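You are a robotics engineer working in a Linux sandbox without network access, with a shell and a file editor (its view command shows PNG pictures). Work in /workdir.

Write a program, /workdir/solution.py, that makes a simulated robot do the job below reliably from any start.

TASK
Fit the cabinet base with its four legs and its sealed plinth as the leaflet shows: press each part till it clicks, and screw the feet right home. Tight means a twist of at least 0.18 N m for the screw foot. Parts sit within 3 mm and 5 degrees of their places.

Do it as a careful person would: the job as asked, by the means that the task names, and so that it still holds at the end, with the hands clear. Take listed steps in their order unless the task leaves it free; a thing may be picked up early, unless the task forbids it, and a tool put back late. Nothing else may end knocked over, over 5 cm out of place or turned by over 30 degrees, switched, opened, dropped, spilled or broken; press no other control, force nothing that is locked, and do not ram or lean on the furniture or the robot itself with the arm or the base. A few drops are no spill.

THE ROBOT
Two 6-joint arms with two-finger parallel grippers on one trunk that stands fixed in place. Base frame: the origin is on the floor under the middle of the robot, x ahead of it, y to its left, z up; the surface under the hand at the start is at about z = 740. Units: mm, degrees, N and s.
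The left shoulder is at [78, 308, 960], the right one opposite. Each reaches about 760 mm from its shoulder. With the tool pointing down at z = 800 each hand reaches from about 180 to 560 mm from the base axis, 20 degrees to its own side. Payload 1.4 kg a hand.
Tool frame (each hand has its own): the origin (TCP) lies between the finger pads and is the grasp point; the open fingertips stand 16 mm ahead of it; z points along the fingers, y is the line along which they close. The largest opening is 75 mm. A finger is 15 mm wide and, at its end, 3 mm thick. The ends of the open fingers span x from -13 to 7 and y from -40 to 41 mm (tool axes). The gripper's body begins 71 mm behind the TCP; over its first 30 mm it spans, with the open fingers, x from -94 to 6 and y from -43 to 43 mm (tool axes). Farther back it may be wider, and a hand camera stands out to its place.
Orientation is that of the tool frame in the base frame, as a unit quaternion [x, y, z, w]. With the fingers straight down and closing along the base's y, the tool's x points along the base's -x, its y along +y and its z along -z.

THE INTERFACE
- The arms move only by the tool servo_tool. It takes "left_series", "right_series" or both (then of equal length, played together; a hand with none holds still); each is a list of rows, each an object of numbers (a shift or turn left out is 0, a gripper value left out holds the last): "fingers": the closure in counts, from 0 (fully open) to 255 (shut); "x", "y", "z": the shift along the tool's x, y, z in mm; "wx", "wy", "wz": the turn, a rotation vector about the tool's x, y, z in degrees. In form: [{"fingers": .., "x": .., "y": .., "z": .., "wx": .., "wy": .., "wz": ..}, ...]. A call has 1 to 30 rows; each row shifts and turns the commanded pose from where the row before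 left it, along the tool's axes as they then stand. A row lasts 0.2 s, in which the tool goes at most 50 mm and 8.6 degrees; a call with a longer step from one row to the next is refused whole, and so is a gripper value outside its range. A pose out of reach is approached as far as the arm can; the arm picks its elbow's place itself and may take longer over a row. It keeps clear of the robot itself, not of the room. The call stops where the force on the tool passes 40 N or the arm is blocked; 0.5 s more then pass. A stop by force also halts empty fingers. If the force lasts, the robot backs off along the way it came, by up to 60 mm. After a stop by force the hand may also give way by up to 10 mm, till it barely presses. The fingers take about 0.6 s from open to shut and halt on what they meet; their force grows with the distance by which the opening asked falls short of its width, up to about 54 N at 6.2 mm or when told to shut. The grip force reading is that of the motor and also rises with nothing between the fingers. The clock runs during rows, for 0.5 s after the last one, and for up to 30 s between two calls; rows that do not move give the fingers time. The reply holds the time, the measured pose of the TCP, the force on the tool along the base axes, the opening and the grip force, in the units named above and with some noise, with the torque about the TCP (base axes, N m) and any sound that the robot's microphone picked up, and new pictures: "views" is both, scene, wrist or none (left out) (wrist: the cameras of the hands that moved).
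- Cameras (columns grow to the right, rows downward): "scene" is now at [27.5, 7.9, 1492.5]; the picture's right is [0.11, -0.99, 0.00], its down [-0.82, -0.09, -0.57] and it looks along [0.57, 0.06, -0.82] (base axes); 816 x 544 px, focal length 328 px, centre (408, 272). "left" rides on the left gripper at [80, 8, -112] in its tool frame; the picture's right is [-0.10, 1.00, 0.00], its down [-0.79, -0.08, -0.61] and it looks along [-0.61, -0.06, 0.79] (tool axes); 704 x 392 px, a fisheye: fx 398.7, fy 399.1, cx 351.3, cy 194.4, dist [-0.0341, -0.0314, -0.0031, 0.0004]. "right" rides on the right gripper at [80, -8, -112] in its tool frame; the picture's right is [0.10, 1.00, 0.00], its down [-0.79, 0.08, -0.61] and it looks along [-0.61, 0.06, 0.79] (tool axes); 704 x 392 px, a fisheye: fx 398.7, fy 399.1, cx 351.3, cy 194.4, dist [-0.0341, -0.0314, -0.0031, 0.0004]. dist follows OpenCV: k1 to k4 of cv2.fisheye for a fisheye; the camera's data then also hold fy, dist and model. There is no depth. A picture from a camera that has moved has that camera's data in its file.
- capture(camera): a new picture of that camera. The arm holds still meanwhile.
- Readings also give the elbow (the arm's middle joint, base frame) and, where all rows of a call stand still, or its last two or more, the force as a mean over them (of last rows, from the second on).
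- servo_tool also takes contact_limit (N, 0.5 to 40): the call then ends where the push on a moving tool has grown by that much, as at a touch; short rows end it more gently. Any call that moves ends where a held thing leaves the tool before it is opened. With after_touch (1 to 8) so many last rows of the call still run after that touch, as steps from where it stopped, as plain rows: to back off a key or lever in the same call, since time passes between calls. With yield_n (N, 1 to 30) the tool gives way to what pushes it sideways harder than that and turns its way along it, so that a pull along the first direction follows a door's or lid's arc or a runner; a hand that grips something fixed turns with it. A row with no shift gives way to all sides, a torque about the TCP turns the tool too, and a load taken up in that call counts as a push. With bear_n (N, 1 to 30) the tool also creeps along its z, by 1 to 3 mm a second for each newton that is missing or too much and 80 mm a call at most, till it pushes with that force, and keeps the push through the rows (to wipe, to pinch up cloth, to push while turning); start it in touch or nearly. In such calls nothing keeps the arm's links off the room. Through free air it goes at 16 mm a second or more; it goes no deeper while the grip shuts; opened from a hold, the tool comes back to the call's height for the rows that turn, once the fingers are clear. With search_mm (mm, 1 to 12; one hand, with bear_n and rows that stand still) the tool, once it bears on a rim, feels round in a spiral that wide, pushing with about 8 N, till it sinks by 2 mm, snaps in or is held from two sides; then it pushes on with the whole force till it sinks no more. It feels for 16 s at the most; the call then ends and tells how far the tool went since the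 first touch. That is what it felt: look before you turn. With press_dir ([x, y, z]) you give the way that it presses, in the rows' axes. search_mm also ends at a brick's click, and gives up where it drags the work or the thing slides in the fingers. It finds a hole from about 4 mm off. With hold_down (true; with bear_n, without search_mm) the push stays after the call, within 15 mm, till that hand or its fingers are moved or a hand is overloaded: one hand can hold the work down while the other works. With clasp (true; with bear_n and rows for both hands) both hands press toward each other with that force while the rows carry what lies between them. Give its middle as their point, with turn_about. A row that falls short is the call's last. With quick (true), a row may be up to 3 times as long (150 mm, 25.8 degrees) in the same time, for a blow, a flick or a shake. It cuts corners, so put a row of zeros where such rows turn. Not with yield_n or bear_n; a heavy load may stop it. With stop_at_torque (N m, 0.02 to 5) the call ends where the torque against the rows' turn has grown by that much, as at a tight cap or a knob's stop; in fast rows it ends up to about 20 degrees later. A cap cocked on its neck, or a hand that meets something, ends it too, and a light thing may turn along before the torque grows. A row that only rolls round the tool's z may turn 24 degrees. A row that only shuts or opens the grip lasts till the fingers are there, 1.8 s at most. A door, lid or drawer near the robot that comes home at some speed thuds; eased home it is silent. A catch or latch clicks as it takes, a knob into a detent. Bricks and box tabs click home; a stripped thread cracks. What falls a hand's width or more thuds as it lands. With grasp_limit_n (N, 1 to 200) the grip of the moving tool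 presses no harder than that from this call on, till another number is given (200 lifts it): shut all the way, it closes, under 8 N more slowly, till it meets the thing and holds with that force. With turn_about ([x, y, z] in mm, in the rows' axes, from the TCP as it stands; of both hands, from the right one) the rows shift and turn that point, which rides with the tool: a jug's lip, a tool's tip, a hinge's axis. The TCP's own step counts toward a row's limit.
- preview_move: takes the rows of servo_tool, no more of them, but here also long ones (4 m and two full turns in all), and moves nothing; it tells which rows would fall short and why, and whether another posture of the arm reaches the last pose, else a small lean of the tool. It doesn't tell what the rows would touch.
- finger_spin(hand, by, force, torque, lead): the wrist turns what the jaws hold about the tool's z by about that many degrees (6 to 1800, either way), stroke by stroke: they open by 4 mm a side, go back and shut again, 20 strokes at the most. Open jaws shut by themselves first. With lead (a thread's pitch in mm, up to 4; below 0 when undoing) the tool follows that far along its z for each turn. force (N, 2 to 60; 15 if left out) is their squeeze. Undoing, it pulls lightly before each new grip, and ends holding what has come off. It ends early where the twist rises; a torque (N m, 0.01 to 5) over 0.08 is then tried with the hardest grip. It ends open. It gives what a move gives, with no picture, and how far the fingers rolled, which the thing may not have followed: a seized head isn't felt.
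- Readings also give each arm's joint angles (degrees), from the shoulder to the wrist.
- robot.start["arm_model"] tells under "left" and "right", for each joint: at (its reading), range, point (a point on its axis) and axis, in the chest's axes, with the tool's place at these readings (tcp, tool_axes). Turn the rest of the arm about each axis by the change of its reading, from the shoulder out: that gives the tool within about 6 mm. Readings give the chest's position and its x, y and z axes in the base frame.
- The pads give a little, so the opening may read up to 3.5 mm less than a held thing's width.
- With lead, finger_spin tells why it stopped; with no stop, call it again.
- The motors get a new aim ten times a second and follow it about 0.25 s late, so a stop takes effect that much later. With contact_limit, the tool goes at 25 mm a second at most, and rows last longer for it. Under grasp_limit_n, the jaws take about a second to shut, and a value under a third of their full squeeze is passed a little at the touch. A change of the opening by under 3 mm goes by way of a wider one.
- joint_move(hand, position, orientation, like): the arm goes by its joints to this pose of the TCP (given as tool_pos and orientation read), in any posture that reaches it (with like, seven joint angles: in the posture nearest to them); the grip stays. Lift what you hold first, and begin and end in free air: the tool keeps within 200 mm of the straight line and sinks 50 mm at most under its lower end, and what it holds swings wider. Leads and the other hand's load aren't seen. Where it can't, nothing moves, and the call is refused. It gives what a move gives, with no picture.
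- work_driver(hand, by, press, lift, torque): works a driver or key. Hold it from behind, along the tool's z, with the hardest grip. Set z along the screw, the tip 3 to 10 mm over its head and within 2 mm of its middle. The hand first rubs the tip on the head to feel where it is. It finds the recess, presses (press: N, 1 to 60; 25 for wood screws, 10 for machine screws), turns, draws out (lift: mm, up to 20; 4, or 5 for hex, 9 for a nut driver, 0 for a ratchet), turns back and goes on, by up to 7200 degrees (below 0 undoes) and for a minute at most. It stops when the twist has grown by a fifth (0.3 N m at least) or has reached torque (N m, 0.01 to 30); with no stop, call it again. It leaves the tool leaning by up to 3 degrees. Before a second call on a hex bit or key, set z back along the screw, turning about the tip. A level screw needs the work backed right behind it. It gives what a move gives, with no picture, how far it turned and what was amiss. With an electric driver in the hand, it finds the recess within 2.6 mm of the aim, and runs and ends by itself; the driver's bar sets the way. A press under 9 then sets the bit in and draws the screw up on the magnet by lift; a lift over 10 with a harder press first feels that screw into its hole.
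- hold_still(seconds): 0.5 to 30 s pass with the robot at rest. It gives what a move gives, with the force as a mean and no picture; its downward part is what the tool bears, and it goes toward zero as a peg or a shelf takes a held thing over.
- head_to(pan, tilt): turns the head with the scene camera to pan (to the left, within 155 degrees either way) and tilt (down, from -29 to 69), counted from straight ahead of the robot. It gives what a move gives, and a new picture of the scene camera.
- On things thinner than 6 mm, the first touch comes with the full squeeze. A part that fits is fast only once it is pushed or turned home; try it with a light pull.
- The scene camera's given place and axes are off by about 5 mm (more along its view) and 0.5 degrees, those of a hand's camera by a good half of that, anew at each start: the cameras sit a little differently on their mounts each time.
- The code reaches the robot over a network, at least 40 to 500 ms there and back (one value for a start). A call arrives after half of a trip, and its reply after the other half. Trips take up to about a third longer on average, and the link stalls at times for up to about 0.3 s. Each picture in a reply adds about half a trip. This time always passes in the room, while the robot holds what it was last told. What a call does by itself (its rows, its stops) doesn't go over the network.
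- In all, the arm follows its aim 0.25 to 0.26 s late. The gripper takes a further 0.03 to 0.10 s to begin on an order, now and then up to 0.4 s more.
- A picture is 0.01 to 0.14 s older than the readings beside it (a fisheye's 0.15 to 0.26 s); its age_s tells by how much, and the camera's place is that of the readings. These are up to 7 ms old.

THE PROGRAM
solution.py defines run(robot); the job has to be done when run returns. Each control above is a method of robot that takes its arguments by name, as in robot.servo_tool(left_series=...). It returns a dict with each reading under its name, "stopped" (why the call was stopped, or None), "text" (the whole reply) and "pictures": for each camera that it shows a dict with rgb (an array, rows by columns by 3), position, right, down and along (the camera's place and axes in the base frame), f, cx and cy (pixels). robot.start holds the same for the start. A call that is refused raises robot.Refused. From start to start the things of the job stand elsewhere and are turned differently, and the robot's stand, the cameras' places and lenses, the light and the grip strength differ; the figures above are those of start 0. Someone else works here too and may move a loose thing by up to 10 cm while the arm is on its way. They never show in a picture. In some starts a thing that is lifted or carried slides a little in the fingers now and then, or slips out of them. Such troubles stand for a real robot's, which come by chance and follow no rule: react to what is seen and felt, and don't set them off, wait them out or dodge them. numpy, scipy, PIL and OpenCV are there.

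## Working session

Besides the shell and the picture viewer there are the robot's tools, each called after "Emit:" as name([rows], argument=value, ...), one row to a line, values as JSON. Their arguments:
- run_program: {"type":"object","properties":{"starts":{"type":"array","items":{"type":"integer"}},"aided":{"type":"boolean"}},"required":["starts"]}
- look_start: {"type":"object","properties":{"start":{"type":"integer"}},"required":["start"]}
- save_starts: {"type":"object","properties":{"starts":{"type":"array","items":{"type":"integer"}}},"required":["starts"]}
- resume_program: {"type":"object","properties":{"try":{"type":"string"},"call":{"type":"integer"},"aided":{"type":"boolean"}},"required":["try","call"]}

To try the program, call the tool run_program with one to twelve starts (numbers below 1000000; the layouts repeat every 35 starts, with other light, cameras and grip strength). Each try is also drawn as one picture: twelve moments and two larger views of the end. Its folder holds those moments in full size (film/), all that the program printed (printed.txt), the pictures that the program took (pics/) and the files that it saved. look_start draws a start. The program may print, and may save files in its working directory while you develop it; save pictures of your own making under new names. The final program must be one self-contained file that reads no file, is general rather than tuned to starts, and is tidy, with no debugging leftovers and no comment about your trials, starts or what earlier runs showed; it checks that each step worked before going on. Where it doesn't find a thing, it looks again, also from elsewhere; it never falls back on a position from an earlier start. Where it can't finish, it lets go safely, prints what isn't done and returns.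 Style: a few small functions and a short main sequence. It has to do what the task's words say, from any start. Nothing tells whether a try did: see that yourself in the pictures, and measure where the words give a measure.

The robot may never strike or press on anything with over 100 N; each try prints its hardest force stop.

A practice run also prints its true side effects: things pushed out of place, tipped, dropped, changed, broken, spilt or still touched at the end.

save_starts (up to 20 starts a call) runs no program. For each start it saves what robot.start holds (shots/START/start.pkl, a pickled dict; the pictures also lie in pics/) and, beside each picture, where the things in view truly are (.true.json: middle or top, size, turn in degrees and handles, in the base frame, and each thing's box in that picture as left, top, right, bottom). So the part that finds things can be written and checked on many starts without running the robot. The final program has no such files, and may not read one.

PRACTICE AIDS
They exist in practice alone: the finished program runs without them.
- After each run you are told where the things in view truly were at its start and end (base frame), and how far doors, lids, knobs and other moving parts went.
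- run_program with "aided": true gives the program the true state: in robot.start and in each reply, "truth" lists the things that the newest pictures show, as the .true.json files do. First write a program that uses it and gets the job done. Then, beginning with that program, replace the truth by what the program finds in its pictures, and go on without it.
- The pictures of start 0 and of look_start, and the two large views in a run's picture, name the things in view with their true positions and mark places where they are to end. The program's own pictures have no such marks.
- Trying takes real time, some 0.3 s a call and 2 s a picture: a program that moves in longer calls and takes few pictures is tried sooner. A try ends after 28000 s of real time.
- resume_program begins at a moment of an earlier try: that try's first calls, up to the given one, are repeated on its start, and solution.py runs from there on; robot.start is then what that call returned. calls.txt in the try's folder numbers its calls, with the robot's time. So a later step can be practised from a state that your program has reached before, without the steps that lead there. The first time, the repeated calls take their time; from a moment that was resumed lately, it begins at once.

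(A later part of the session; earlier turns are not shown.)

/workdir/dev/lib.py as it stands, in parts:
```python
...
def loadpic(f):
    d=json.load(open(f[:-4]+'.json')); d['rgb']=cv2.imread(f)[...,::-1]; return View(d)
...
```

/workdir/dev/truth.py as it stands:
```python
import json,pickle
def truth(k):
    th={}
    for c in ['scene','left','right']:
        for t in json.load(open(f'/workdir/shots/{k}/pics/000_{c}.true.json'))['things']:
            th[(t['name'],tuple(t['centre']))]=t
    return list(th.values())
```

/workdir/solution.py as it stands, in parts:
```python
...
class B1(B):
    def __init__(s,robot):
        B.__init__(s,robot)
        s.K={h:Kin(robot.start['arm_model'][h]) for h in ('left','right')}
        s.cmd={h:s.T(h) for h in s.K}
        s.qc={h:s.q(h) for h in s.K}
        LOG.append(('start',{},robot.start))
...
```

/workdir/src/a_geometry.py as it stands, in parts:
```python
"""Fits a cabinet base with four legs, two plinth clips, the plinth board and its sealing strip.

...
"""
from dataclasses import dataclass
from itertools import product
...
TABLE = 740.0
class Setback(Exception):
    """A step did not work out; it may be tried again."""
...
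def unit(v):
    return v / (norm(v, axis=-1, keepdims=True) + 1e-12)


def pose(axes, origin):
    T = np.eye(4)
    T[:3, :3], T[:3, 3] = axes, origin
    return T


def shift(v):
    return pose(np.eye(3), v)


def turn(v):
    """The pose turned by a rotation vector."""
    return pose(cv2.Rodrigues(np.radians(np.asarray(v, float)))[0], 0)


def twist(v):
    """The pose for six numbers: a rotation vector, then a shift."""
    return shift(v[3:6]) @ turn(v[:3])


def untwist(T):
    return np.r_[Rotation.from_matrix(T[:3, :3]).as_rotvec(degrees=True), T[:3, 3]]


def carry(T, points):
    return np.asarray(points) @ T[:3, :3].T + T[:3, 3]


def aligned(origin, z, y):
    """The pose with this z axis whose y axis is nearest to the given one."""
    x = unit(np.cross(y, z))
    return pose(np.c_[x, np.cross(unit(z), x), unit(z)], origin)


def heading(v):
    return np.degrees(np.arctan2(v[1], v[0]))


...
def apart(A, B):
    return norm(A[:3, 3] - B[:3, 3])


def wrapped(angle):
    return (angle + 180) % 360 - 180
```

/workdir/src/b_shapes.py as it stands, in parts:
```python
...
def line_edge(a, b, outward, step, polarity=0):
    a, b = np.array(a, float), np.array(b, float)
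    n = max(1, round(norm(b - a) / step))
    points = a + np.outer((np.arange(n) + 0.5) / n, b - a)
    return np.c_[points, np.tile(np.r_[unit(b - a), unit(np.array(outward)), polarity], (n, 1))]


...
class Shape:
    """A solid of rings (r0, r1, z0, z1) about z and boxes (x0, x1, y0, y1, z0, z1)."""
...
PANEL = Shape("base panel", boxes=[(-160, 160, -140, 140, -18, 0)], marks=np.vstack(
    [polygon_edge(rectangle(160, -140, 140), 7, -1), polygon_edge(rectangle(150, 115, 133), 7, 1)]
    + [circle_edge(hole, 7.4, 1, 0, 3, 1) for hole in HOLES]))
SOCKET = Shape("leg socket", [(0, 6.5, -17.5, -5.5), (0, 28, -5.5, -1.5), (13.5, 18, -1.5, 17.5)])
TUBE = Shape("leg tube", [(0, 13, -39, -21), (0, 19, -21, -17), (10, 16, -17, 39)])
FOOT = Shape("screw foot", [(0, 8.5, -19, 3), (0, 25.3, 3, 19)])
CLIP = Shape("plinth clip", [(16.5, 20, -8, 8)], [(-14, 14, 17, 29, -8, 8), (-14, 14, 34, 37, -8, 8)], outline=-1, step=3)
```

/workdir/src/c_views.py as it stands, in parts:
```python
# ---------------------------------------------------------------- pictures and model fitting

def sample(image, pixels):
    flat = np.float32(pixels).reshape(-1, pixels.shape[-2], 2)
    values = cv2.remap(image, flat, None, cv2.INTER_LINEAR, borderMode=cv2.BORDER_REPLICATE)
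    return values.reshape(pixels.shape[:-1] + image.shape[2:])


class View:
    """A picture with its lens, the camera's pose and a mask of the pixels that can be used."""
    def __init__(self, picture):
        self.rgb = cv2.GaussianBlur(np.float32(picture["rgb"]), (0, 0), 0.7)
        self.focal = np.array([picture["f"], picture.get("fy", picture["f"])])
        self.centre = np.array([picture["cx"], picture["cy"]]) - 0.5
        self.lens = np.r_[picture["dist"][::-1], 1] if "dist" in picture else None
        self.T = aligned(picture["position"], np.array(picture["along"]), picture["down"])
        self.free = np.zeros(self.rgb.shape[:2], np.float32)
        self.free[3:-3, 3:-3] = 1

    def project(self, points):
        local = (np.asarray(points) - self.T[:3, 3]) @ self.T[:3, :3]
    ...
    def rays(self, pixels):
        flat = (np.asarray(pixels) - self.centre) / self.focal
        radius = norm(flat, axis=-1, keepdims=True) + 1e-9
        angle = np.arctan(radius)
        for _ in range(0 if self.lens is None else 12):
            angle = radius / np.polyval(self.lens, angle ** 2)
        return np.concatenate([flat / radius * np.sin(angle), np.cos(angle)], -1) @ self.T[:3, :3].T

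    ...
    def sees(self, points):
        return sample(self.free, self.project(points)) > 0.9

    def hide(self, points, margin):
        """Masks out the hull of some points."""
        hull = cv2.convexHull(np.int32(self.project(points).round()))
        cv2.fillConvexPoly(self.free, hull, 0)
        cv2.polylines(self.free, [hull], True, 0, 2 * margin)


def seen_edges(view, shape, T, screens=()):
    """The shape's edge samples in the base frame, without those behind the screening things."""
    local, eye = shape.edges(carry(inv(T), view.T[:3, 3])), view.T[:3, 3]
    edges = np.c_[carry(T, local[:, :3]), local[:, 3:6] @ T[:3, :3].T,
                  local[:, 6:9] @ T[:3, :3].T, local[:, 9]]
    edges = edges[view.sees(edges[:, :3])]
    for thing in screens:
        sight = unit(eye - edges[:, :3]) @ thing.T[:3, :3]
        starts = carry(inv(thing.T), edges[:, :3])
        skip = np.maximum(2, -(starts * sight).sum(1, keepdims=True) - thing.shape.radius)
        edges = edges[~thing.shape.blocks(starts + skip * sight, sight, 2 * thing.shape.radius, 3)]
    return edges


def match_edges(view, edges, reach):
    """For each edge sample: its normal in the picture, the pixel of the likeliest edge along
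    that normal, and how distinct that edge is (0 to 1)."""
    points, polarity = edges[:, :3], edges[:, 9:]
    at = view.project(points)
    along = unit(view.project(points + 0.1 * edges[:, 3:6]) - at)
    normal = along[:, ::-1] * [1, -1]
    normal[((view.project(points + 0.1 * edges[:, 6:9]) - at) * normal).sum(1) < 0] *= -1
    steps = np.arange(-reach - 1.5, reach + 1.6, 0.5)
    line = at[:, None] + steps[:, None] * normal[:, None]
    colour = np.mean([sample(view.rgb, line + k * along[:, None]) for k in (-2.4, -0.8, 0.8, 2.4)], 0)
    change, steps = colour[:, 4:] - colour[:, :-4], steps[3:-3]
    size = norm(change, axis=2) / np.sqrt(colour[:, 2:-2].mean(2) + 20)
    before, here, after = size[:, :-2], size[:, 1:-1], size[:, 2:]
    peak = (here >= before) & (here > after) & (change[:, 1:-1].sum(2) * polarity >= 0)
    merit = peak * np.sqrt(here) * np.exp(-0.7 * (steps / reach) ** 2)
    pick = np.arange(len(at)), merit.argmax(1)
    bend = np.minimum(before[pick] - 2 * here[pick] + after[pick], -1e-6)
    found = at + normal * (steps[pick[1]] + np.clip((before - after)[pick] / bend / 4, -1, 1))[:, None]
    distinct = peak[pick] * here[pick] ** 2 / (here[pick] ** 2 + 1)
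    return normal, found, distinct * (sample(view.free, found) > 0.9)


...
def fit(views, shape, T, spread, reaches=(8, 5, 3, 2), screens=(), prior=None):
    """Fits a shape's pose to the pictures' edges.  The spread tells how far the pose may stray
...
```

View /tmp/a.png

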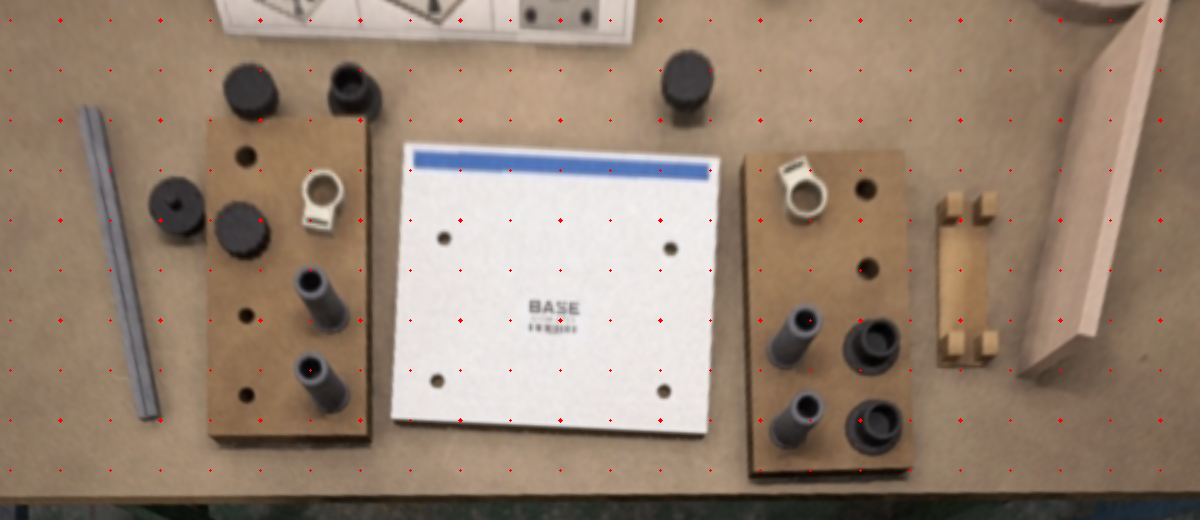

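View /tmp/m.png

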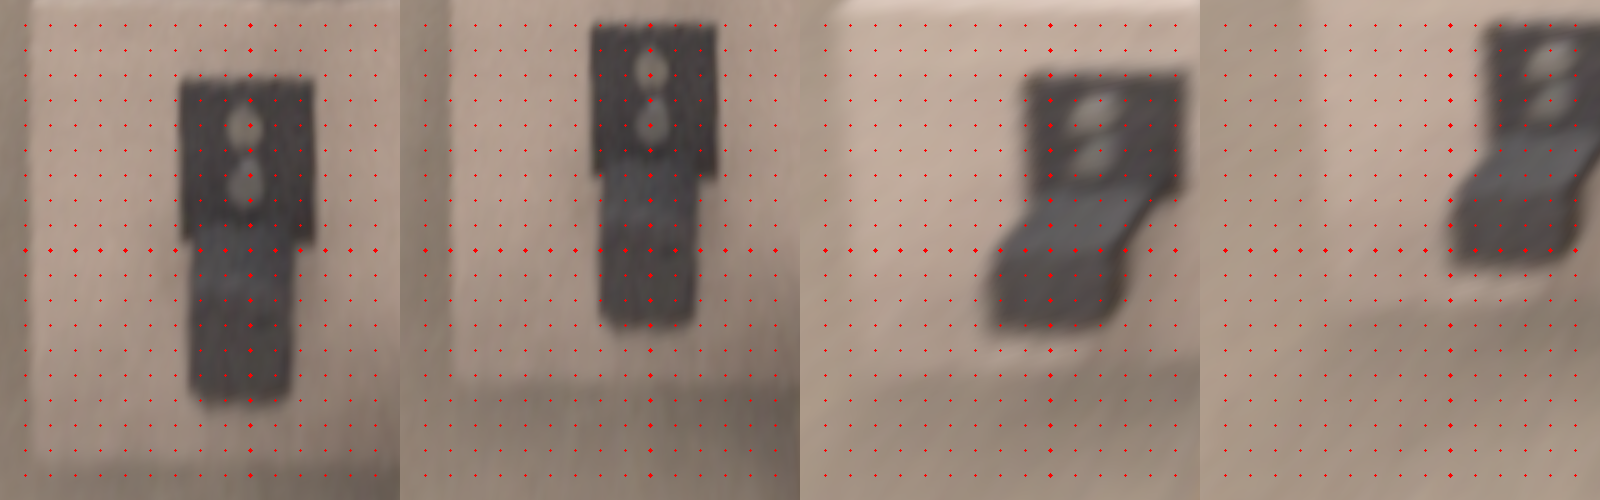

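```bash
cd /workdir; python3 - <<'E'
s=open('src/b_shapes.py').read()
s=s[:s.index('SOCKET = ')]+'''SOCKET = Shape("leg socket", [(0, 7, -17.5, -6.5), (0, 27.8, -6.3, -2.9), (14.2, 19, -3, 17.2)])
TUBE = Shape("leg tube", [(0, 13.8, -38.6, -21), (0, 19, -21, -17), (10, 16, -17, 38.7)])
FOOT = Shape("screw foot", [(0, 8.2, -18.5, 4), (0, 25.3, 4, 18.3)])
CLIP = Shape("plinth clip", [(16.4, 20, -7.7, 7.7)],
             [(-14, 14, 17, 29.4, -7.7, 7.7), (-14, 14, 34.2, 37.3, -7.7, 7.7),
              (-14, -11.1, 14, 36, -7.7, 7.7), (11.1, 14, 14, 36, -7.7, 7.7)], outline=-1, step=3)
BOARD = Shape("plinth board", outline=0, boxes=[(-160, 160, -8, 8, -46, 46)] + [
    (x - half, x + half, *rest) for x in (-115, 115) for half, *rest in
    [(13, -9.5, -8, 2, 34), (10, -15, -9, 2, 9), (10, -18, -15, -15, 9)]])
STRIP = Shape("sealing strip", outline=0, step=5,
              boxes=[(-160, 160, -10.5, 10.5, -4, 4), (-160, 160, -0.7, 0.7, 4, 10)])
TRAY = Shape("tray", boxes=[(-160, 160, -80, 80, -25, 0)], outline=0, step=10)
LEAFLET = Shape("leaflet", boxes=[(-215, 215, -3, 40, 0, 320)], step=40)
STAND = Shape("robot's stand", boxes=[(-200, 170, -405, 405, 780, 865)], step=40)


@dataclass(eq=False)
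class Thing:
    shape: Shape
    T: np.ndarray
    fitted: bool = False

    @property
    def at(self):
        return self.T[:3, 3]


'''
open('src/b_shapes.py','w').write(s)
s=open('src/c_views.py').read()
s=s.replace('''    def hide(self''','''    def slopes(self, blur):
        """The direction of the brightness gradient; its length nears 1 on a distinct edge."""
        if blur not in self.gradients:
            grey = cv2.GaussianBlur(np.sqrt(self.rgb.mean(2) + 20), (0, 0), blur)
            change = np.dstack(np.gradient(grey)[::-1]) * (blur + 1)
            size = np.sqrt((change ** 2).sum(2) + 0.15 ** 2)
            self.gradients[blur] = np.float32(change * (self.free / size)[..., None])
        return self.gradients[blur]

    def hide(self''').replace('''        self.free[3:-3, 3:-3] = 1
''','''        self.free[3:-3, 3:-3] = 1
        self.gradients = {}
''')
s+='''def slide(view, shape, T, radius, blur, screens=()):
    """Slides a shape across the picture by up to a radius (px); gives the best score and pose."""
    edges = seen_edges(view, shape, T, screens, anywhere=True)
    at, along, normal = edge_pixels(view, edges)
    steps = np.arange(-radius, radius + 0.1, 1.5 * blur)
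    moves = np.array([move for move in product(steps, steps) if np.hypot(*move) <= radius + blur])
    slopes = sample(view.slopes(blur), at + moves[:, None])
    across, askew = (np.einsum("ijk,jk->ij", slopes, np.float32(way)) for way in (normal, along))
    score = (np.where(edges[:, 9], across * edges[:, 9], abs(across)) - abs(askew) / 2).mean(1)
    eye, pixel = view.T[:3, 3], at.mean(0)
    swing = np.cross(view.rays(pixel), view.rays(pixel + moves[score.argmax()]))
    return score.max(), shift(eye) @ turn(np.degrees(swing)) @ shift(-eye) @ T


'''
s=s.replace("def seen_edges(view, shape, T, screens=()):","def seen_edges(view, shape, T, screens=(), anywhere=False):").replace("edges = edges[view.sees(edges[:, :3])]","edges = edges[view.sees(edges[:, :3]) | anywhere]")
a=s.index("    points, polarity = edges"); b=s.index("    steps = np.arange(-reach - 1.5")
body=s[a:b]
s=s[:a]+"    (at, along, normal), polarity = edge_pixels(view, edges), edges[:, 9:]\n"+s[b:]
s=s.replace("def match_edges(",'''def edge_pixels(view, edges):
    """The samples' pixels, with the edges' tangents and outward normals in the picture."""
'''+body.replace("points, polarity = edges[:, :3], edges[:, 9:]","points = edges[:, :3]")+'''    return at, along, normal


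def match_edges(''')
open('src/c_views.py','w').write(s)
E
cat > src/d_arm.py <<'E'
# ---------------------------------------------------------------- one arm

JOINTS = [0, 1, 3, 4, 5, 6]                           # where the six joints are in the readings
UPRIGHT = np.array([0, 0, 90, 0, 90, 0])              # the readings from which angles count here
LINKS = np.array([(20, 0, 0), (0, 0, 264), (245, 0, 60), (74, 0, 0), (0, 0, 0)], float)
FLANGE = twist([0, 90, 0, 166.3, 0, -44])
STIFFNESS = np.radians([80, 80, 80, 11, 10, 10]) * 1000   # N mm a degree
SLACK = np.array([0.28, 0.7, 0.55, 0.42, 0.45, 0.42])     # lag from friction
BACKLASH = np.array([0.17, 0.05, 0, 0.02, 0.045, 0.035])
FINGER = np.array([(16, -7, 2.5), (3, -16, 4.8), (-10, -25, 7), (-28, -40, 14),
                   (-50, -70, 23), (-62, -94, 24)])   # sections: z, x of the back edge, thickness
OPEN = 75.0


def finger_corners(side, opening, sections):
    return np.array([(x, side * (opening / 2 + y), z) for z, back, thick in sections
                     for x in np.linspace(6, back, 2 + int(-back // 12)) for y in (0, thick)])


def hand_balls(opening):
    """Balls (x, y, z, radius) that stand for the hand, in its tool frame."""
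    fingers = np.vstack([finger_corners(side, opening, FINGER) for side in (-1, 1)])
    body = [(x, y, -82, 20) for x in (-12, -44, -76) for y in (-28, 0, 28)]
    return np.vstack([np.c_[fingers, np.zeros(len(fingers))], body,
                      [(-44, 0, -125, 34), (20, 0, -125, 14), (50, 0, -125, 14), (90, 0, -124, 27)]])


def rows_between(A, B):
    step = untwist(inv(A) @ B)
    count = int(max(norm(step[:3]) / 8.4, norm(step[3:]) / 48)) + 1
    marks = [twist(step * k / count) for k in range(count + 1)]
    return [dict(zip(("wx", "wy", "wz", "x", "y", "z"), untwist(inv(a) @ b).tolist()))
            for a, b in zip(marks, marks[1:])]


class Arm:
    """One arm: its calibrated kinematics, its camera, and moves that allow for joint friction."""

    def __init__(self, robot, side):
        self.robot, self.side = robot, side
        self.outward = 1 if side == "left" else -1
        self.base = np.array([60, 300 * self.outward, 960.0])
        self.signs = np.array([-self.outward, 1, 1, 1, self.outward, -self.outward])
        ranges = np.array(robot.start["arm_model"][side]["range"])[JOINTS]
        self.limits = np.sort((ranges.T - UPRIGHT) * self.signs, 0)
        self.errors = np.zeros(18)      # joint offsets, joint gains and a twist of the camera's mount
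        self.lean, self.play = np.zeros(6), np.zeros(6)   # taken-up friction and backlash
        self.held, self.grip = None, None                 # the thing in the hand, and its pose there
        self.clicks = 0
        self.read(robot.start)
        self.aim = self.q.copy()
        self.mount = inv(self.frames(self.q)[-1]) @ View(robot.start["pictures"][side]).T

    # kinematics

    def frames(self, q):
        T, frames = np.eye(4), []
        for link, axis, angle in zip([self.base, *LINKS], (Z, Y, Y, Y, Z, X), q):
            T = T @ pose(cv2.Rodrigues(axis * np.radians(angle))[0], link)
            frames.append(T)
        return np.array(frames + [T @ FLANGE])

    def jacobian(self, q, point=None):
        """How a point of the hand (mm) and the hand's turn follow each joint, per radian."""
        frames = self.frames(q)
        axes = frames[range(6), :3, [2, 1, 1, 1, 2, 0]]
        point = frames[-1, :3, 3] if point is None else point
        return np.c_[np.cross(axes, point - frames[:6, :3, 3]), axes].T

    def true_angles(self, q, errors):
        return q + errors[:6] + errors[6:12] * np.radians(q)

    def tool_at(self, q):
        return self.frames(self.true_angles(q, self.errors))[-1]

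    def camera_at(self, q, errors):
        return self.frames(self.true_angles(q, errors))[-1] @ twist(errors[12:]) @ self.mount

    @property
    def tool(self):
        return self.tool_at(self.q + self.play)

    def joints_for(self, T, margin=0.0):
        """The joint angles for a tool pose, or None where it is out of reach."""
        flange = T @ inv(FLANGE)
        wrist = flange[:3, 3] - self.base
        plane = turn(Z * heading(wrist))[:3, :3].T
        wrist, (ahead, across, _) = plane @ wrist, (plane @ flange[:3, :3]).T
        pitch, yaw = np.degrees([np.arctan2(-ahead[2], ahead[0]), np.arcsin(ahead[1] * 0.999999)])
        pitch = wrapped(pitch - 45) + 45
        across = (turn(Y * pitch) @ turn(Z * yaw))[:3, :3].T @ across
        span = wrist - LINKS[0] - turn(Y * pitch)[:3, :3] @ LINKS[3]
        upper, fore, length = norm(LINKS[1]), norm(LINKS[2]), norm(span)
        if not 100 < length < upper + fore - 1 - margin:
            return None
        rise = heading(span[::2])
        lift = np.degrees(np.arccos((upper ** 2 + length ** 2 - fore ** 2) / (2 * upper * length)))
        droop = np.degrees(np.arccos((fore ** 2 + length ** 2 - upper ** 2) / (2 * fore * length)))
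        shoulder, forearm = 90 - rise - lift, droop - rise + heading(LINKS[2, ::2])
        angles = np.array([-heading(plane[:, 0]), shoulder, forearm - shoulder, pitch - forearm,
                           yaw, heading(across[1:])])
        q = (angles - self.errors[:6]) / (1 + np.radians(self.errors[6:12]))
        return q if ((q > self.limits[0] + margin) & (q < self.limits[1] - margin)).all() else None

    def line(self, A, B, step=10.0, margin=0.0):
        """The joint angles along a straight move of the tool, or None."""
        way = untwist(inv(A) @ B)
        count = int(max(norm(way[3:]), 3 * norm(way[:3])) / step) + 1
        path = [self.joints_for(A @ twist(way * (k + 1) / count), margin) for k in range(count)]
        return None if any(q is None for q in path) else path

    def balls(self, q, opening):
        frames = self.frames(self.true_angles(q, self.errors))
        hand, (elbow, wrist, knuckle) = hand_balls(opening), frames[2:5, :3, 3]
        links = np.vstack([np.linspace(elbow, wrist, 5), knuckle, knuckle + 40 * frames[4, :3, 2]])
        return np.vstack([np.c_[carry(frames[-1], hand[:, :3]), hand[:, 3]], np.c_[links, [42] * 7]])

    # talking to the robot

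    def read(self, reply):
        q = (np.array(reply[self.side + "_joint angles"])[JOINTS] - UPRIGHT) * self.signs
        slope = np.radians(self.jacobian(q)[:3])
        miss = reply[self.side + "_tool_pos"] - self.frames(q)[-1, :3, 3]
        self.q = q + slope.T @ solve(slope @ slope.T + 12 * np.eye(3), miss)
        self.width = reply[self.side + "_grip_width"]
        self.force = np.array(reply.get(self.side + "_mean force", reply[self.side + "_force"]))
        self.clicks += "click" in reply["text"].lower()

    def send(self, aims, opening=None, rest=1, **options):
        """Leads the command through these joint angles, one to a row."""
        poses = [self.frames(aim)[-1] for aim in [self.aim, *aims]]
        rows = [row for A, B in zip(poses, poses[1:]) for row in rows_between(A, B)]
        rows += [{"x": 0.0} for _ in range(rest)]
        if opening is not None:
            rows[0]["fingers"] = round(255 * (1 - min(opening, OPEN) / OPEN))
        for aim in aims:
            lean = self.lean + aim - self.aim
            self.aim, self.lean = aim, np.clip(lean, -SLACK, SLACK)
            self.play = np.clip(self.play - (lean - self.lean), -BACKLASH, BACKLASH)
        for first in range(0, len(rows), 30):
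            reply = self.robot.servo_tool(**{self.side + "_series": rows[first:first + 30]}, **options)
            self.read(reply)
            if reply["stopped"]:
                self.aim, self.lean = self.q.copy(), np.zeros(6)
                return reply["stopped"]
        return None

    def follow(self, path, opening=None, bias=0.0, **options):
        """Moves through these joint angles, each joint led by as much as friction holds it back."""
        aims, lean, last = [], self.lean, self.q + self.play
        for q in path:
            lean = np.clip(lean + SLACK * (q - last) / 0.1, -SLACK, SLACK)
            aims.append(q + bias + lean * (1 + BACKLASH / SLACK))
            last = q
        stopped = self.send(aims, opening, **options)
        if stopped:
            raise Setback(f"the {self.side} arm was stopped: {stopped}")

    @property
    def bias(self):
        """The part of the command's lead that bears loads."""
        return self.aim - self.q - self.lean

    def move(self, T, step=10.0, opening=None):
        """Moves the tool straight to a pose, by a step (mm) a row."""
        path = self.line(self.tool, T, step)
        if path is None:
            raise Setback(f"out of the {self.side} arm's reach")
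        self.follow(path, opening, self.bias)

    def settle(self, T, point=(0, 0, 10), within=(0.5, 0.5, 1.0), tries=7):
        """Nudges the joints until a point of the tool is where the pose T would have it."""
        for _ in range(tries):
            miss = carry(T, point) - carry(self.tool, point)
            if norm(miss / within) < 1 and norm(untwist(inv(self.tool) @ T)[:3]) < 1.2 * within[0]:
                return True
            goal = self.joints_for(T)
            if goal is None:
                break
            change = goal - self.q - self.play
            way = np.sign(change) * (abs(change) > [0.04, 0.06, 0.08, 0.08, 0.1, 0.15])
            taken_up = abs(way) * (0.75 * (way * SLACK - self.lean) + way * BACKLASH + self.play)
            self.send([self.aim + change + taken_up], rest=0)
        return False

    def set_fingers(self, opening, **options):
        self.send([], opening, rest=2, **options)

    def look(self):
        view = View(self.robot.capture(camera=self.side)["pictures"][self.side])
        view.q = self.q + self.play
        return self.register(view, self.width)

    def register(self, view, opening, margin=3):
        """Gives a view its calibrated pose and masks the hand in it."""
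        view.T, view.tool = self.camera_at(view.q, self.errors), self.tool_at(view.q)
        for side, k in product((-1, 1), range(len(FINGER) - 1)):
            view.hide(carry(view.tool, finger_corners(side, opening, FINGER[k:k + 2])), margin)
        view.hide(carry(view.tool, list(product((6, -94), (-62, 0, 62), (-61, -100)))), margin)
        return view


E
cat > src/e_bench.py <<'E'
# ---------------------------------------------------------------- the bench: keeping clear

READY = np.array([0, 0, 15, 65, 0, 0.0])    # a posture with the hand high above the bench


class Bench:
    """The arms and what is known of the things around them."""

    def __init__(self, robot):
        self.robot = robot
        self.arms = [Arm(robot, "left"), Arm(robot, "right")]
        self.things = [Thing(STAND, np.eye(4))]
        self.panel = None
        self.scene_error = np.eye(4)

    def other(self, arm):
        return self.arms[arm is self.arms[0]]

    def all(self, shape, fitted=False):
        return [thing for thing in self.things if thing.shape is shape and thing.fitted == fitted]

    def clearance(self, balls, ignore=()):
        """For each set of balls, the gap to the table and to the things on it."""
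        balls = np.array(balls)
        gaps = balls[..., 2] - balls[..., 3] - TABLE
        for thing in self.things:
            if thing in ignore or any(thing is arm.held for arm in self.arms):
                continue
            near = norm(balls[..., :3] - thing.at, axis=-1) < thing.shape.radius + 70
            if near.any():
                gap = thing.shape.distance(carry(inv(thing.T), balls[near][:, :3])) - balls[near][:, 3]
                gaps[near] = np.minimum(gaps[near], gap)
        return gaps.min(-1)

    def scene(self):
        view = View(self.robot.capture(camera="scene")["pictures"]["scene"])
        view.T = view.T @ self.scene_error
        return view


def gap_between(some, others):
    return (norm(some[..., None, :3] - others[:, :3], axis=-1) - some[..., 3:] - others[:, 3]).min((-1, -2))


def loaded_balls(arm, q, opening):
    """The arm's balls, with those of the thing that it holds."""
    balls = arm.balls(q, opening)
    if arm.held is None:
        return balls
    points = arm.held.shape.points
    points = carry(arm.tool_at(q) @ arm.grip, points[::max(3, len(points) // 150)])
    return np.vstack([balls, np.c_[points, np.full(len(points), 2)]])


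def joint_path(start, goal, step):
    count = int(np.max(abs(goal - start) * [1.4, 1.4, 1, 0.8, 0.7, 0.6]) / step) + 2
    share = np.arange(1, count + 1) / count
    return list(start + np.outer(share - np.sin(2 * np.pi * share) / 9, goal - start))


def ways_up(arm, q):
    """Postures above this one, from near to far."""
    T = arm.tool_at(q)
    inward = unit((arm.base - T[:3, 3]) * [1, 1, 0])
    raised = [arm.joints_for(shift(up * Z + back * inward) @ T, 1)
              for up, back in ((50, 0), (50, 30), (110, 0), (110, 50), (160, 100))]
    ready = [np.r_[q[0], READY[1:5], q[5]], np.r_[q[0], -20, 25, 50, 0, q[5]]]
    return [q] + [posture for posture in raised if posture is not None] + ready


def route(bench, arm, goal, opening):
    """The shortest of some routes by raised postures that keeps clear of everything."""
    other = bench.other(arm)
    other_balls, known = loaded_balls(other, other.q, other.width)[::-2], {}

    def gaps(path):
        balls = np.array([loaded_balls(arm, q, opening) for q in path])
        return np.minimum(bench.clearance(balls), gap_between(balls[:, ::-2], other_balls))

    def clear(a, b):
        if (id(a), id(b)) not in known:
            path = joint_path(a, b, 3)
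            tools = [arm.tool_at(q) for q in path]
            wanted = [[min(18, gap - 2 + apart(T, end) / 8) for T in tools] for end, gap in ends]
            known[id(a), id(b)] = (gaps(path) > np.min(wanted, 0)).all()
        return known[id(a), id(b)]

    ends = list(zip((arm.tool_at(arm.q), arm.tool_at(goal)), gaps([arm.q, goal])))
    routes = [[arm.q, a, b, goal] for a, b in product(ways_up(arm, arm.q), ways_up(arm, goal))]
    for stops in sorted(routes, key=lambda stops: norm(np.diff(stops, axis=0), axis=1).sum()):
        if all(clear(a, b) for a, b in zip(stops, stops[1:]) if a is not b):
            return stops
    raise Setback(f"no clear route for the {arm.side} arm")


def travel(bench, arm, goal, opening=None):
    """Takes the arm through free air to these joint angles."""
    stops = route(bench, arm, goal, max(arm.width, opening or 0))
    step = 4.5 if arm.held else 7
    arm.follow([q for a, b in zip(stops, stops[1:]) if a is not b for q in joint_path(a, b, step)], opening)


def park(bench, arm):
    goal = READY + [75 * arm.outward, 0, 0, 0, 0, 0]
    if abs(goal - arm.q).max() > 5:
        travel(bench, arm, goal)


E
cat > src/f_calibrate.py <<'E'
# ---------------------------------------------------------------- calibration on the panel

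CELL = 2.0   # mm a pixel of a plan view


def plan_points(cells, height):
    cells = np.asarray(cells, float)
    return np.stack([100 + CELL * cells[..., 1], CELL * cells[..., 0] - 900, 0 * cells[..., 0] + height], -1)


def plan_view(view, height):
    """The scene picture as a map of the level plane at this height."""
    cells = np.dstack(np.meshgrid(np.arange(1800 / CELL), np.arange(850 / CELL)))
    return sample(view.rgb, view.project(plan_points(cells, height)))


def patches(mask, least):
    """The pixels of each connected patch of a mask, the largest first."""
    count, labels, stats, _ = cv2.connectedComponentsWithStats(np.uint8(mask))
    order = sorted(range(1, count), key=lambda k: -stats[k, 4])
    return [np.argwhere(labels == k)[:, ::-1] for k in order if stats[k, 4] >= least]


def box_around(cells, height):
    """The pose (x along its length), length and width of the least rectangle round a patch."""
    a, b, c, _ = plan_points(cv2.boxPoints(cv2.minAreaRect(np.float32(cells))), height)
    short, long = sorted((a - b, c - b), key=norm)
    return aligned((a + c) / 2, Z, np.cross(Z, long)), norm(long), norm(short)


def find_panel(view):
    """The panel's pose in a scene picture, found by its blue stripe."""
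    red, _, blue = np.moveaxis(plan_view(view, TABLE + 18), 2, 0)
    fits = []
    for cells in patches((blue > 1.5 * red) & (blue > 80), 250):
        T, length, width = box_around(cells, TABLE + 18)
        for angle in (0, 180) if length < 330 and width < 35 else ():
            guess = slide(view, PANEL, T @ turn(Z * angle) @ shift(-124 * Y), 6 + (310 - min(length, 300)) / 4, 1.5)[1]
            fits.append(fit([view], PANEL, guess, (0.6, 0.6, 5, 20, 20, 10), (6, 4, 3, 2)))
    best = max(fits, key=lambda found: found.support, default=None)
    return best.T if best and best.support > 0.4 else None


def calibration_views(bench, arm):
    """Pictures of the panel from postures that differ as much as they can."""
    options = []
    for yaw, pitch, lean, distance in product(range(-150, 151, 30), (-15, 5, 25), (-25, 0, 25), (310, 370, 440)):
        T = downward(yaw, pitch) @ turn(X * lean)
        T = shift(bench.panel.at) @ T @ shift(distance * np.array([0.42, 0, -0.9]) - arm.mount[:3, 3])
        q = arm.joints_for(T, 6)
        if q is not None and T[2, 3] > 900 and bench.clearance(arm.balls(q, OPEN)) > 45:
            options.append(q)
    if len(options) < 8:
        raise Setback("the panel is out of reach")
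    chosen = [options[len(options) // 2]]
    while len(chosen) < 8:
        chosen.append(max(options, key=lambda q: norm((q - chosen) * [1, 1, 1, 1, 1, 0.5], axis=1).min()))
    views = []
    for q in sorted(chosen, key=lambda q: q[5]):
        travel(bench, arm, q, OPEN)
        views.append(arm.look())
    park(bench, arm)
    return views


def find_fingers(arm, views):
    """Corrects the camera's mount by where the open fingers appear."""
    marks = []
    for side in (-1, 1):
        for a, b, out, step in [((6, 2.9, 13), (6, 6.8, -9), Y, 1.5), ((6, 10.85, -20), (6, 20.1, -42), Y, 3),
                                ((-8.5, 0, 13), (-34.5, 0, -25), -Y, 3), ((6, 0.3, 15.2), (6, 1.8, 15.2), Z, 0.3)]:
            mirror, gap = np.array([1, side, 1]), Y * OPEN / 2
            marks.append(line_edge((a + gap) * mirror, (b + gap) * mirror, out * mirror, step, 1))
    fingers = Shape("fingers", boxes=[(-7, 6, -40, 40, -50, 16)], marks=np.vstack(marks))
    mean = copy(views[0])
    mean.rgb, mean.free, mean.T = np.mean([view.rgb for view in views], 0), np.ones_like(mean.free), arm.mount
    found = fit([mean], fingers, slide(mean, fingers, np.eye(4), 24, 2)[1], (0.2, 0.2, 0.2, 3, 3, 3),
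                (12, 8, 5, 3, 2, 2), prior=np.eye(4))
    print('fingers', found.support, untwist(found.T))
    if found.support < 0.5:
        raise Setback(f"the {arm.side} camera does not show the fingers")
    arm.mount = inv(found.T) @ arm.mount


def adjust(bench, sightings):
    """Fits both arms' errors and the panel's place to the sightings (arm, view, fit) of the panel."""
    spread = np.r_[1, 8, 8, np.tile(np.r_[[3] * 6, [0.4] * 6, [0.3] * 3, [0.4] * 3], 2)]
    start, x = bench.panel.T, np.r_[0, 0, 0, bench.arms[0].errors, bench.arms[1].errors]
    scatter = np.diag([0.1, 0.1, 0.1, 0.6, 0.6, 0.6]) ** 2
    scales = [np.linalg.cholesky(inv(4 * inv(found.information) + scatter)).T for _, _, found in sightings]

    def unpack(x):
        return start @ twist([0, 0, x[0], x[1], x[2], 0]), dict(zip(bench.arms, x[3:].reshape(2, -1)))

    def misses(x):
        panel, errors = unpack(x)
        return np.array([scale @ untwist(inv(arm.camera_at(view.q, errors[arm]) @ inv(view.T) @ found.T) @ panel)
                         for scale, (arm, view, found) in zip(scales, sightings)])

    for tolerance in (100, 20, 6, 4, 4):
        miss = misses(x)
        slope = np.array([(misses(x + step) - miss).ravel() / 0.01 for step in 0.01 * np.eye(len(x))])
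        weight = np.repeat(1 / (1 + (norm(miss, axis=1) / tolerance) ** 2), 6)
        x = x - solve(slope * weight @ slope.T + np.diag(spread ** -2.0),
                      slope @ (weight * miss.ravel()) + x / spread ** 2)
    bench.panel.T, errors = unpack(x)
    for arm in bench.arms:
        arm.errors = errors[arm]
    return norm(misses(x), axis=1)


def calibrate(bench, scene):
    """Calibrates both arms, their cameras and the scene camera on the panel."""
    seen, sightings, wide = bench.panel.T, [], (8, 8, 8, 40, 40, 40)
    for arm in bench.arms:
        views = calibration_views(bench, arm)
        find_fingers(arm, views)
        for view in views:
            arm.register(view, OPEN)
            guesses = [slide(view, PANEL, seen @ turn(Z * angle), 72, 4)[1] for angle in (-5, 0, 5)]
            fits = [fit([view], PANEL, guess, wide, (20, 14, 10, 6, 3, 2)) for guess in guesses]
            sightings.append((arm, view, max(fits, key=lambda found: found.support)))
    print(np.array([f.support for _, _, f in sightings]))
    print(adjust(bench, [sighting for sighting in sightings if sighting[2].support > 0.55]))
    sightings = [(arm, arm.register(view, OPEN), fit([view], PANEL, bench.panel.T, wide)) for arm, view, _ in sightings]
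    misses = adjust(bench, sightings)
    print(misses, untwist(bench.panel.T), [arm.errors for arm in bench.arms])
    if np.median(misses.reshape(2, -1), 1).max() > 5:
        raise Setback("the arms could not be calibrated on the panel")
    bench.scene_error = inv(scene.T) @ bench.panel.T @ inv(seen) @ scene.T


E
python3 - <<'E'
s=open('/workdir/src/a_geometry.py').read()
s=s.replace("from dataclasses","from copy import copy\nfrom dataclasses").replace('''def heading(v):''','''def downward(yaw, pitch=0):
    """A tool that points down, its camera facing along yaw, pitched that way by some degrees."""
    return turn(Z * yaw) @ turn(Y * (180 - pitch))


def heading(v):''')
open('/workdir/src/a_geometry.py','w').write(s)
E
cat > dev/rec.py <<'E'
# ---- development harness
import pickle, sys, time, traceback
np.set_printoptions(precision=2,suppress=True,linewidth=200)
_LOG=[]; _VIEWS=[]; _OUT=open('log.txt','w'); _print=print
def print(*a): _print(f'[{_N[0]}]',*a,file=_OUT,flush=True)
_N=[0]; TRUTH={}
class Rec:
    def __init__(s,r): s._r=r; s.start=r.start; s.Refused=r.Refused; TRUTH['t']=r.start.get('truth')
    def __getattr__(s,n):
        def f(**k):
            r=getattr(s._r,n)(**k); _N[0]+=1
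            if r.get('truth'): TRUTH['t']=r['truth']
            _LOG.append((n,k,{a:b for a,b in r.items() if a!='pictures'}))
            ex=[l for l in r['text'].split('\n') if not l.startswith(('t:','left_','right_','chest','head','taken','left joints','right joints'))]
            if ex or r['stopped']: print('   >>',ex,r['stopped'])
            return r
        return f
_look=Arm.look
def _l(s,*a,**k):
    v=_look(s,*a,**k); _VIEWS.append(dict(n=_N[0],side=s.side,T=v.T,q=v.q,tool=v.tool,w=s.width,truth=TRUTH['t'])); v.n=_N[0]; return v
Arm.look=_l
def show(name,view,items,size=420,gamma=.6,pad=1.3,screens=()):
    px=[view.project(seen_edges(view,s,T,screens if k else ())[:,:3]) for k,(s,T) in enumerate(items)]
    a=np.vstack([p for p,(s,T) in zip(px,items) if s is not PANEL or len(items)==1])
    if not len(a): a=np.array([[0,0],[700,390.]])
    c=(a.min(0)+a.max(0))/2; r=max(10,(a.max(0)-a.min(0)).max()/2*pad); k=size/2/r*(-1 if view.lens is not None else 1)
    M=np.array([[k,0,size/2-k*c[0]],[0,k,size/2-k*c[1]]])
    im=(view.rgb[...,::-1]/255)**gamma*255; im[view.free<.5,0]+=25
    im=np.ascontiguousarray(np.clip(cv2.warpAffine(np.float32(im),M,(size,size),flags=cv2.INTER_CUBIC),0,255).astype(np.uint8))
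    for p,col in zip(px,[(0,0,255),(0,255,0),(255,255,0),(0,255,255)]*9):
        for u in p@M[:,:2].T+M[:,2]: cv2.circle(im,tuple(int(x*8) for x in u),7,col,-1,cv2.LINE_AA,3)
    cv2.imwrite(f'd{_N[0]:04d}_{name}.jpg',im)
def dump(bench,name='state'):
    pickle.dump(dict(n=_N[0],things=[(t.shape.name,t.T,t.fitted) for t in bench.things],scene_error=bench.scene_error,
        arms=[{**{k:getattr(a,k) for k in('errors','mount','aim','lean','play','grip')},'held':bench.things.index(a.held) if a.held in bench.things else None} for a in bench.arms]),open(f'{name}{_N[0]:04d}.pkl','wb'))
def restore(robot,S):
    from numpy import array
    robot.start.setdefault('arm_model',S['arm_model']); robot.start['pictures']={h:dict(rgb=np.zeros((9,9,3)),f=1,cx=0,cy=0,position=[0,0,0],along=[0,0,1.],down=[0,1.,0]) for h in('left','right')}
    b=Bench(robot); sh={s.name:s for s in globals().values() if isinstance(s,Shape)}
    b.things=[Thing(sh[n],T,f) for n,T,f in S['things']]; b.panel=[t for t in b.things if t.shape is PANEL][0]; b.scene_error=S['scene_error']
    for a,d in zip(b.arms,S['arms']):
        a.__dict__.update(d); a.held=None if d['held'] is None else b.things[d['held']]
    _N[0]=S['n']; return b
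def harness(main):
    def run(robot):
        t0=time.time(); c0=time.process_time()
        try: main(Rec(robot))
        except Exception: print(traceback.format_exc()); _print('EXC',traceback.format_exc()[-300:])
        print('real',time.time()-t0,'cpu',time.process_time()-c0,'pics',len(_VIEWS))
        pickle.dump((_LOG,_VIEWS),open('log.pkl','wb'))
    return run
def true_things(truth):
    sh={s.name:s for s in (SOCKET,TUBE,FOOT,CLIP,BOARD)}; out=[]
    for t in truth:
        if t['name'] in sh:
            T=shift(t['centre'])@turn(Z*t['yaw'])@shift({'plinth clip':-8.5*Y,'plinth board':5*Y}.get(t['name'],0*Y)); out.append(Thing(sh[t['name']],T))
    return out
E
cat > dev/mk.sh <<'E'
#!/bin/bash
# mk.sh main.py [state.pkl]
cd /workdir; cat src/*.py dev/rec.py > solution.py
if [ -n "$2" ]; then python3 -c "
import pickle,base64
S=pickle.load(open('$2','rb')); S['arm_model']=pickle.load(open('shots/0/start.pkl','rb'))['arm_model']
print('import base64; STATE=pickle.loads(base64.b64decode(%r))'%base64.b64encode(pickle.dumps(S)))" >> solution.py; fi
cat $1 >> solution.py; python3 -m py_compile solution.py
E
chmod +x dev/mk.sh
cat > dev/m1.py <<'E'
@harness
def run(robot):
    b=Bench(robot)
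    for a in b.arms: park(b,a)
    sc=b.scene(); b.panel=Thing(PANEL,find_panel(sc)); print(untwist(b.panel.T)); b.things+=[b.panel]+true_things(TRUTH['t'])
    seen=b.panel.T
    calibrate(b,sc)
    b.arms[0].send([]); dump(b)
    rng=np.random.default_rng(0)
    for a in b.arms:
      for t in b.things:
        if t.shape in (SOCKET,TUBE,FOOT,CLIP) and (t.at[1]-b.panel.at[1])*a.outward>0:
            for p in (0,15,30,45):
                T=shift(t.at+Z*(t.shape.top+45))@downward(heading(t.at-a.base),p); q=a.joints_for(T,6)
                if q is not None and b.clearance(a.balls(q,75))>15: break
            else: continue
            travel(b,a,q); e0=a.tool[:3,3]-T[:3,3]; n=_N[0]; ok=a.settle(T); n=_N[0]-n; v=a.look()
            F=fit([v],t.shape,slide(v,t.shape,t.T,25,1.5)[1],(3,3,3,9,9,9)); show('p',v,[(t.shape,F.T)])
            print(t.shape.name,t.at,p,'vis',F.T[:3,3]-t.at,F.T[:2,2]*57,round(F.support,2),'| e0',e0,ok,n,a.tool[:3,3]-T[:3,3])
            G=shift(-15*Z)@T; a.move(G,5); print('     down',a.tool[:3,3]-G[:3,3])
      park(b,a)
E
python3 - <<'E'
s=open('/workdir/src/f_calibrate.py').read()
s=s.replace('''    seen, sightings, wide = bench.panel.T, [], (8, 8, 8, 40, 40, 40)
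''','''    seen, sightings, wide = bench.panel.T, [], (8, 8, 8, 40, 40, 40)
    bench.panel.T = level(seen, TABLE + 18)
''')
open('/workdir/src/f_calibrate.py','w').write(s)
s=open('/workdir/src/a_geometry.py').read()
s=s.replace('''def downward(''','''def level(T, height):
    """The upright pose at this height that is nearest to T."""
    return aligned([*T[:2, 3], height], Z, T[:3, 1])


def downward(''')
open('/workdir/src/a_geometry.py','w').write(s)
E
dev/mk.sh dev/m1.py; python3 - <<'E'
import sys; sys.path.insert(0,'/workdir/dev')
from lib import *
from truth import truth
class R: start=pickle.load(open('/workdir/shots/3/start.pkl','rb'))
b=Bench(R)
for a in b.arms:
    print(a.q,a.tool[:3,3],a.joints_for(a.tool),a.mount[:3,3],a.tool_at(READY)[:3,3],a.limits)
    q=np.array([20,30,-10,40,35,-70.]); print(a.joints_for(a.tool_at(q)))
for k in range(35):
    T=find_panel(loadpic(f'/workdir/shots/{k}/pics/000_scene.png')); t=truth(k)[0]
    if T is None or norm(T[:3,3]-t['centre']-9*Z)>18 or abs(wrapped(heading(T[:,0])-t['yaw']))>2: print(k,None if T is None else (T[:3,3]-t['centre'],heading(T[:,0])-t['yaw']))
E
```

```text
[-47.26  22.91  -8.68  75.11   0.42 -46.9 ] [273.27  23.63 960.23] [-47.26  22.91  -8.68  75.11   0.42 -46.9 ] [  80.86    6.87 -111.07] [330.58 300.   974.26] [[-173.  -88.  -88.  -88.  -88. -118.]
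 [ 148.  118.   85.   88.   88.  118.]]
[ 20.  30. -10.  40.  35. -70.]
[ 8.9   3.83  2.42 82.89  0.5   8.9 ] [ 303.58 -253.5  1015.49] [ 8.9   3.83  2.42 82.89  0.5   8.9 ] [  79.6    -8.68 -111.38] [ 330.58 -300.    974.26] [[-148.  -88.  -88.  -88.  -88. -118.]
 [ 173.  118.   85.   88.   88.  118.]]
[ 20.  30. -10.  40.  35. -70.]
5 (array([-14.97, -10.42,   6.57]), np.float64(-0.6369622357172346))
```

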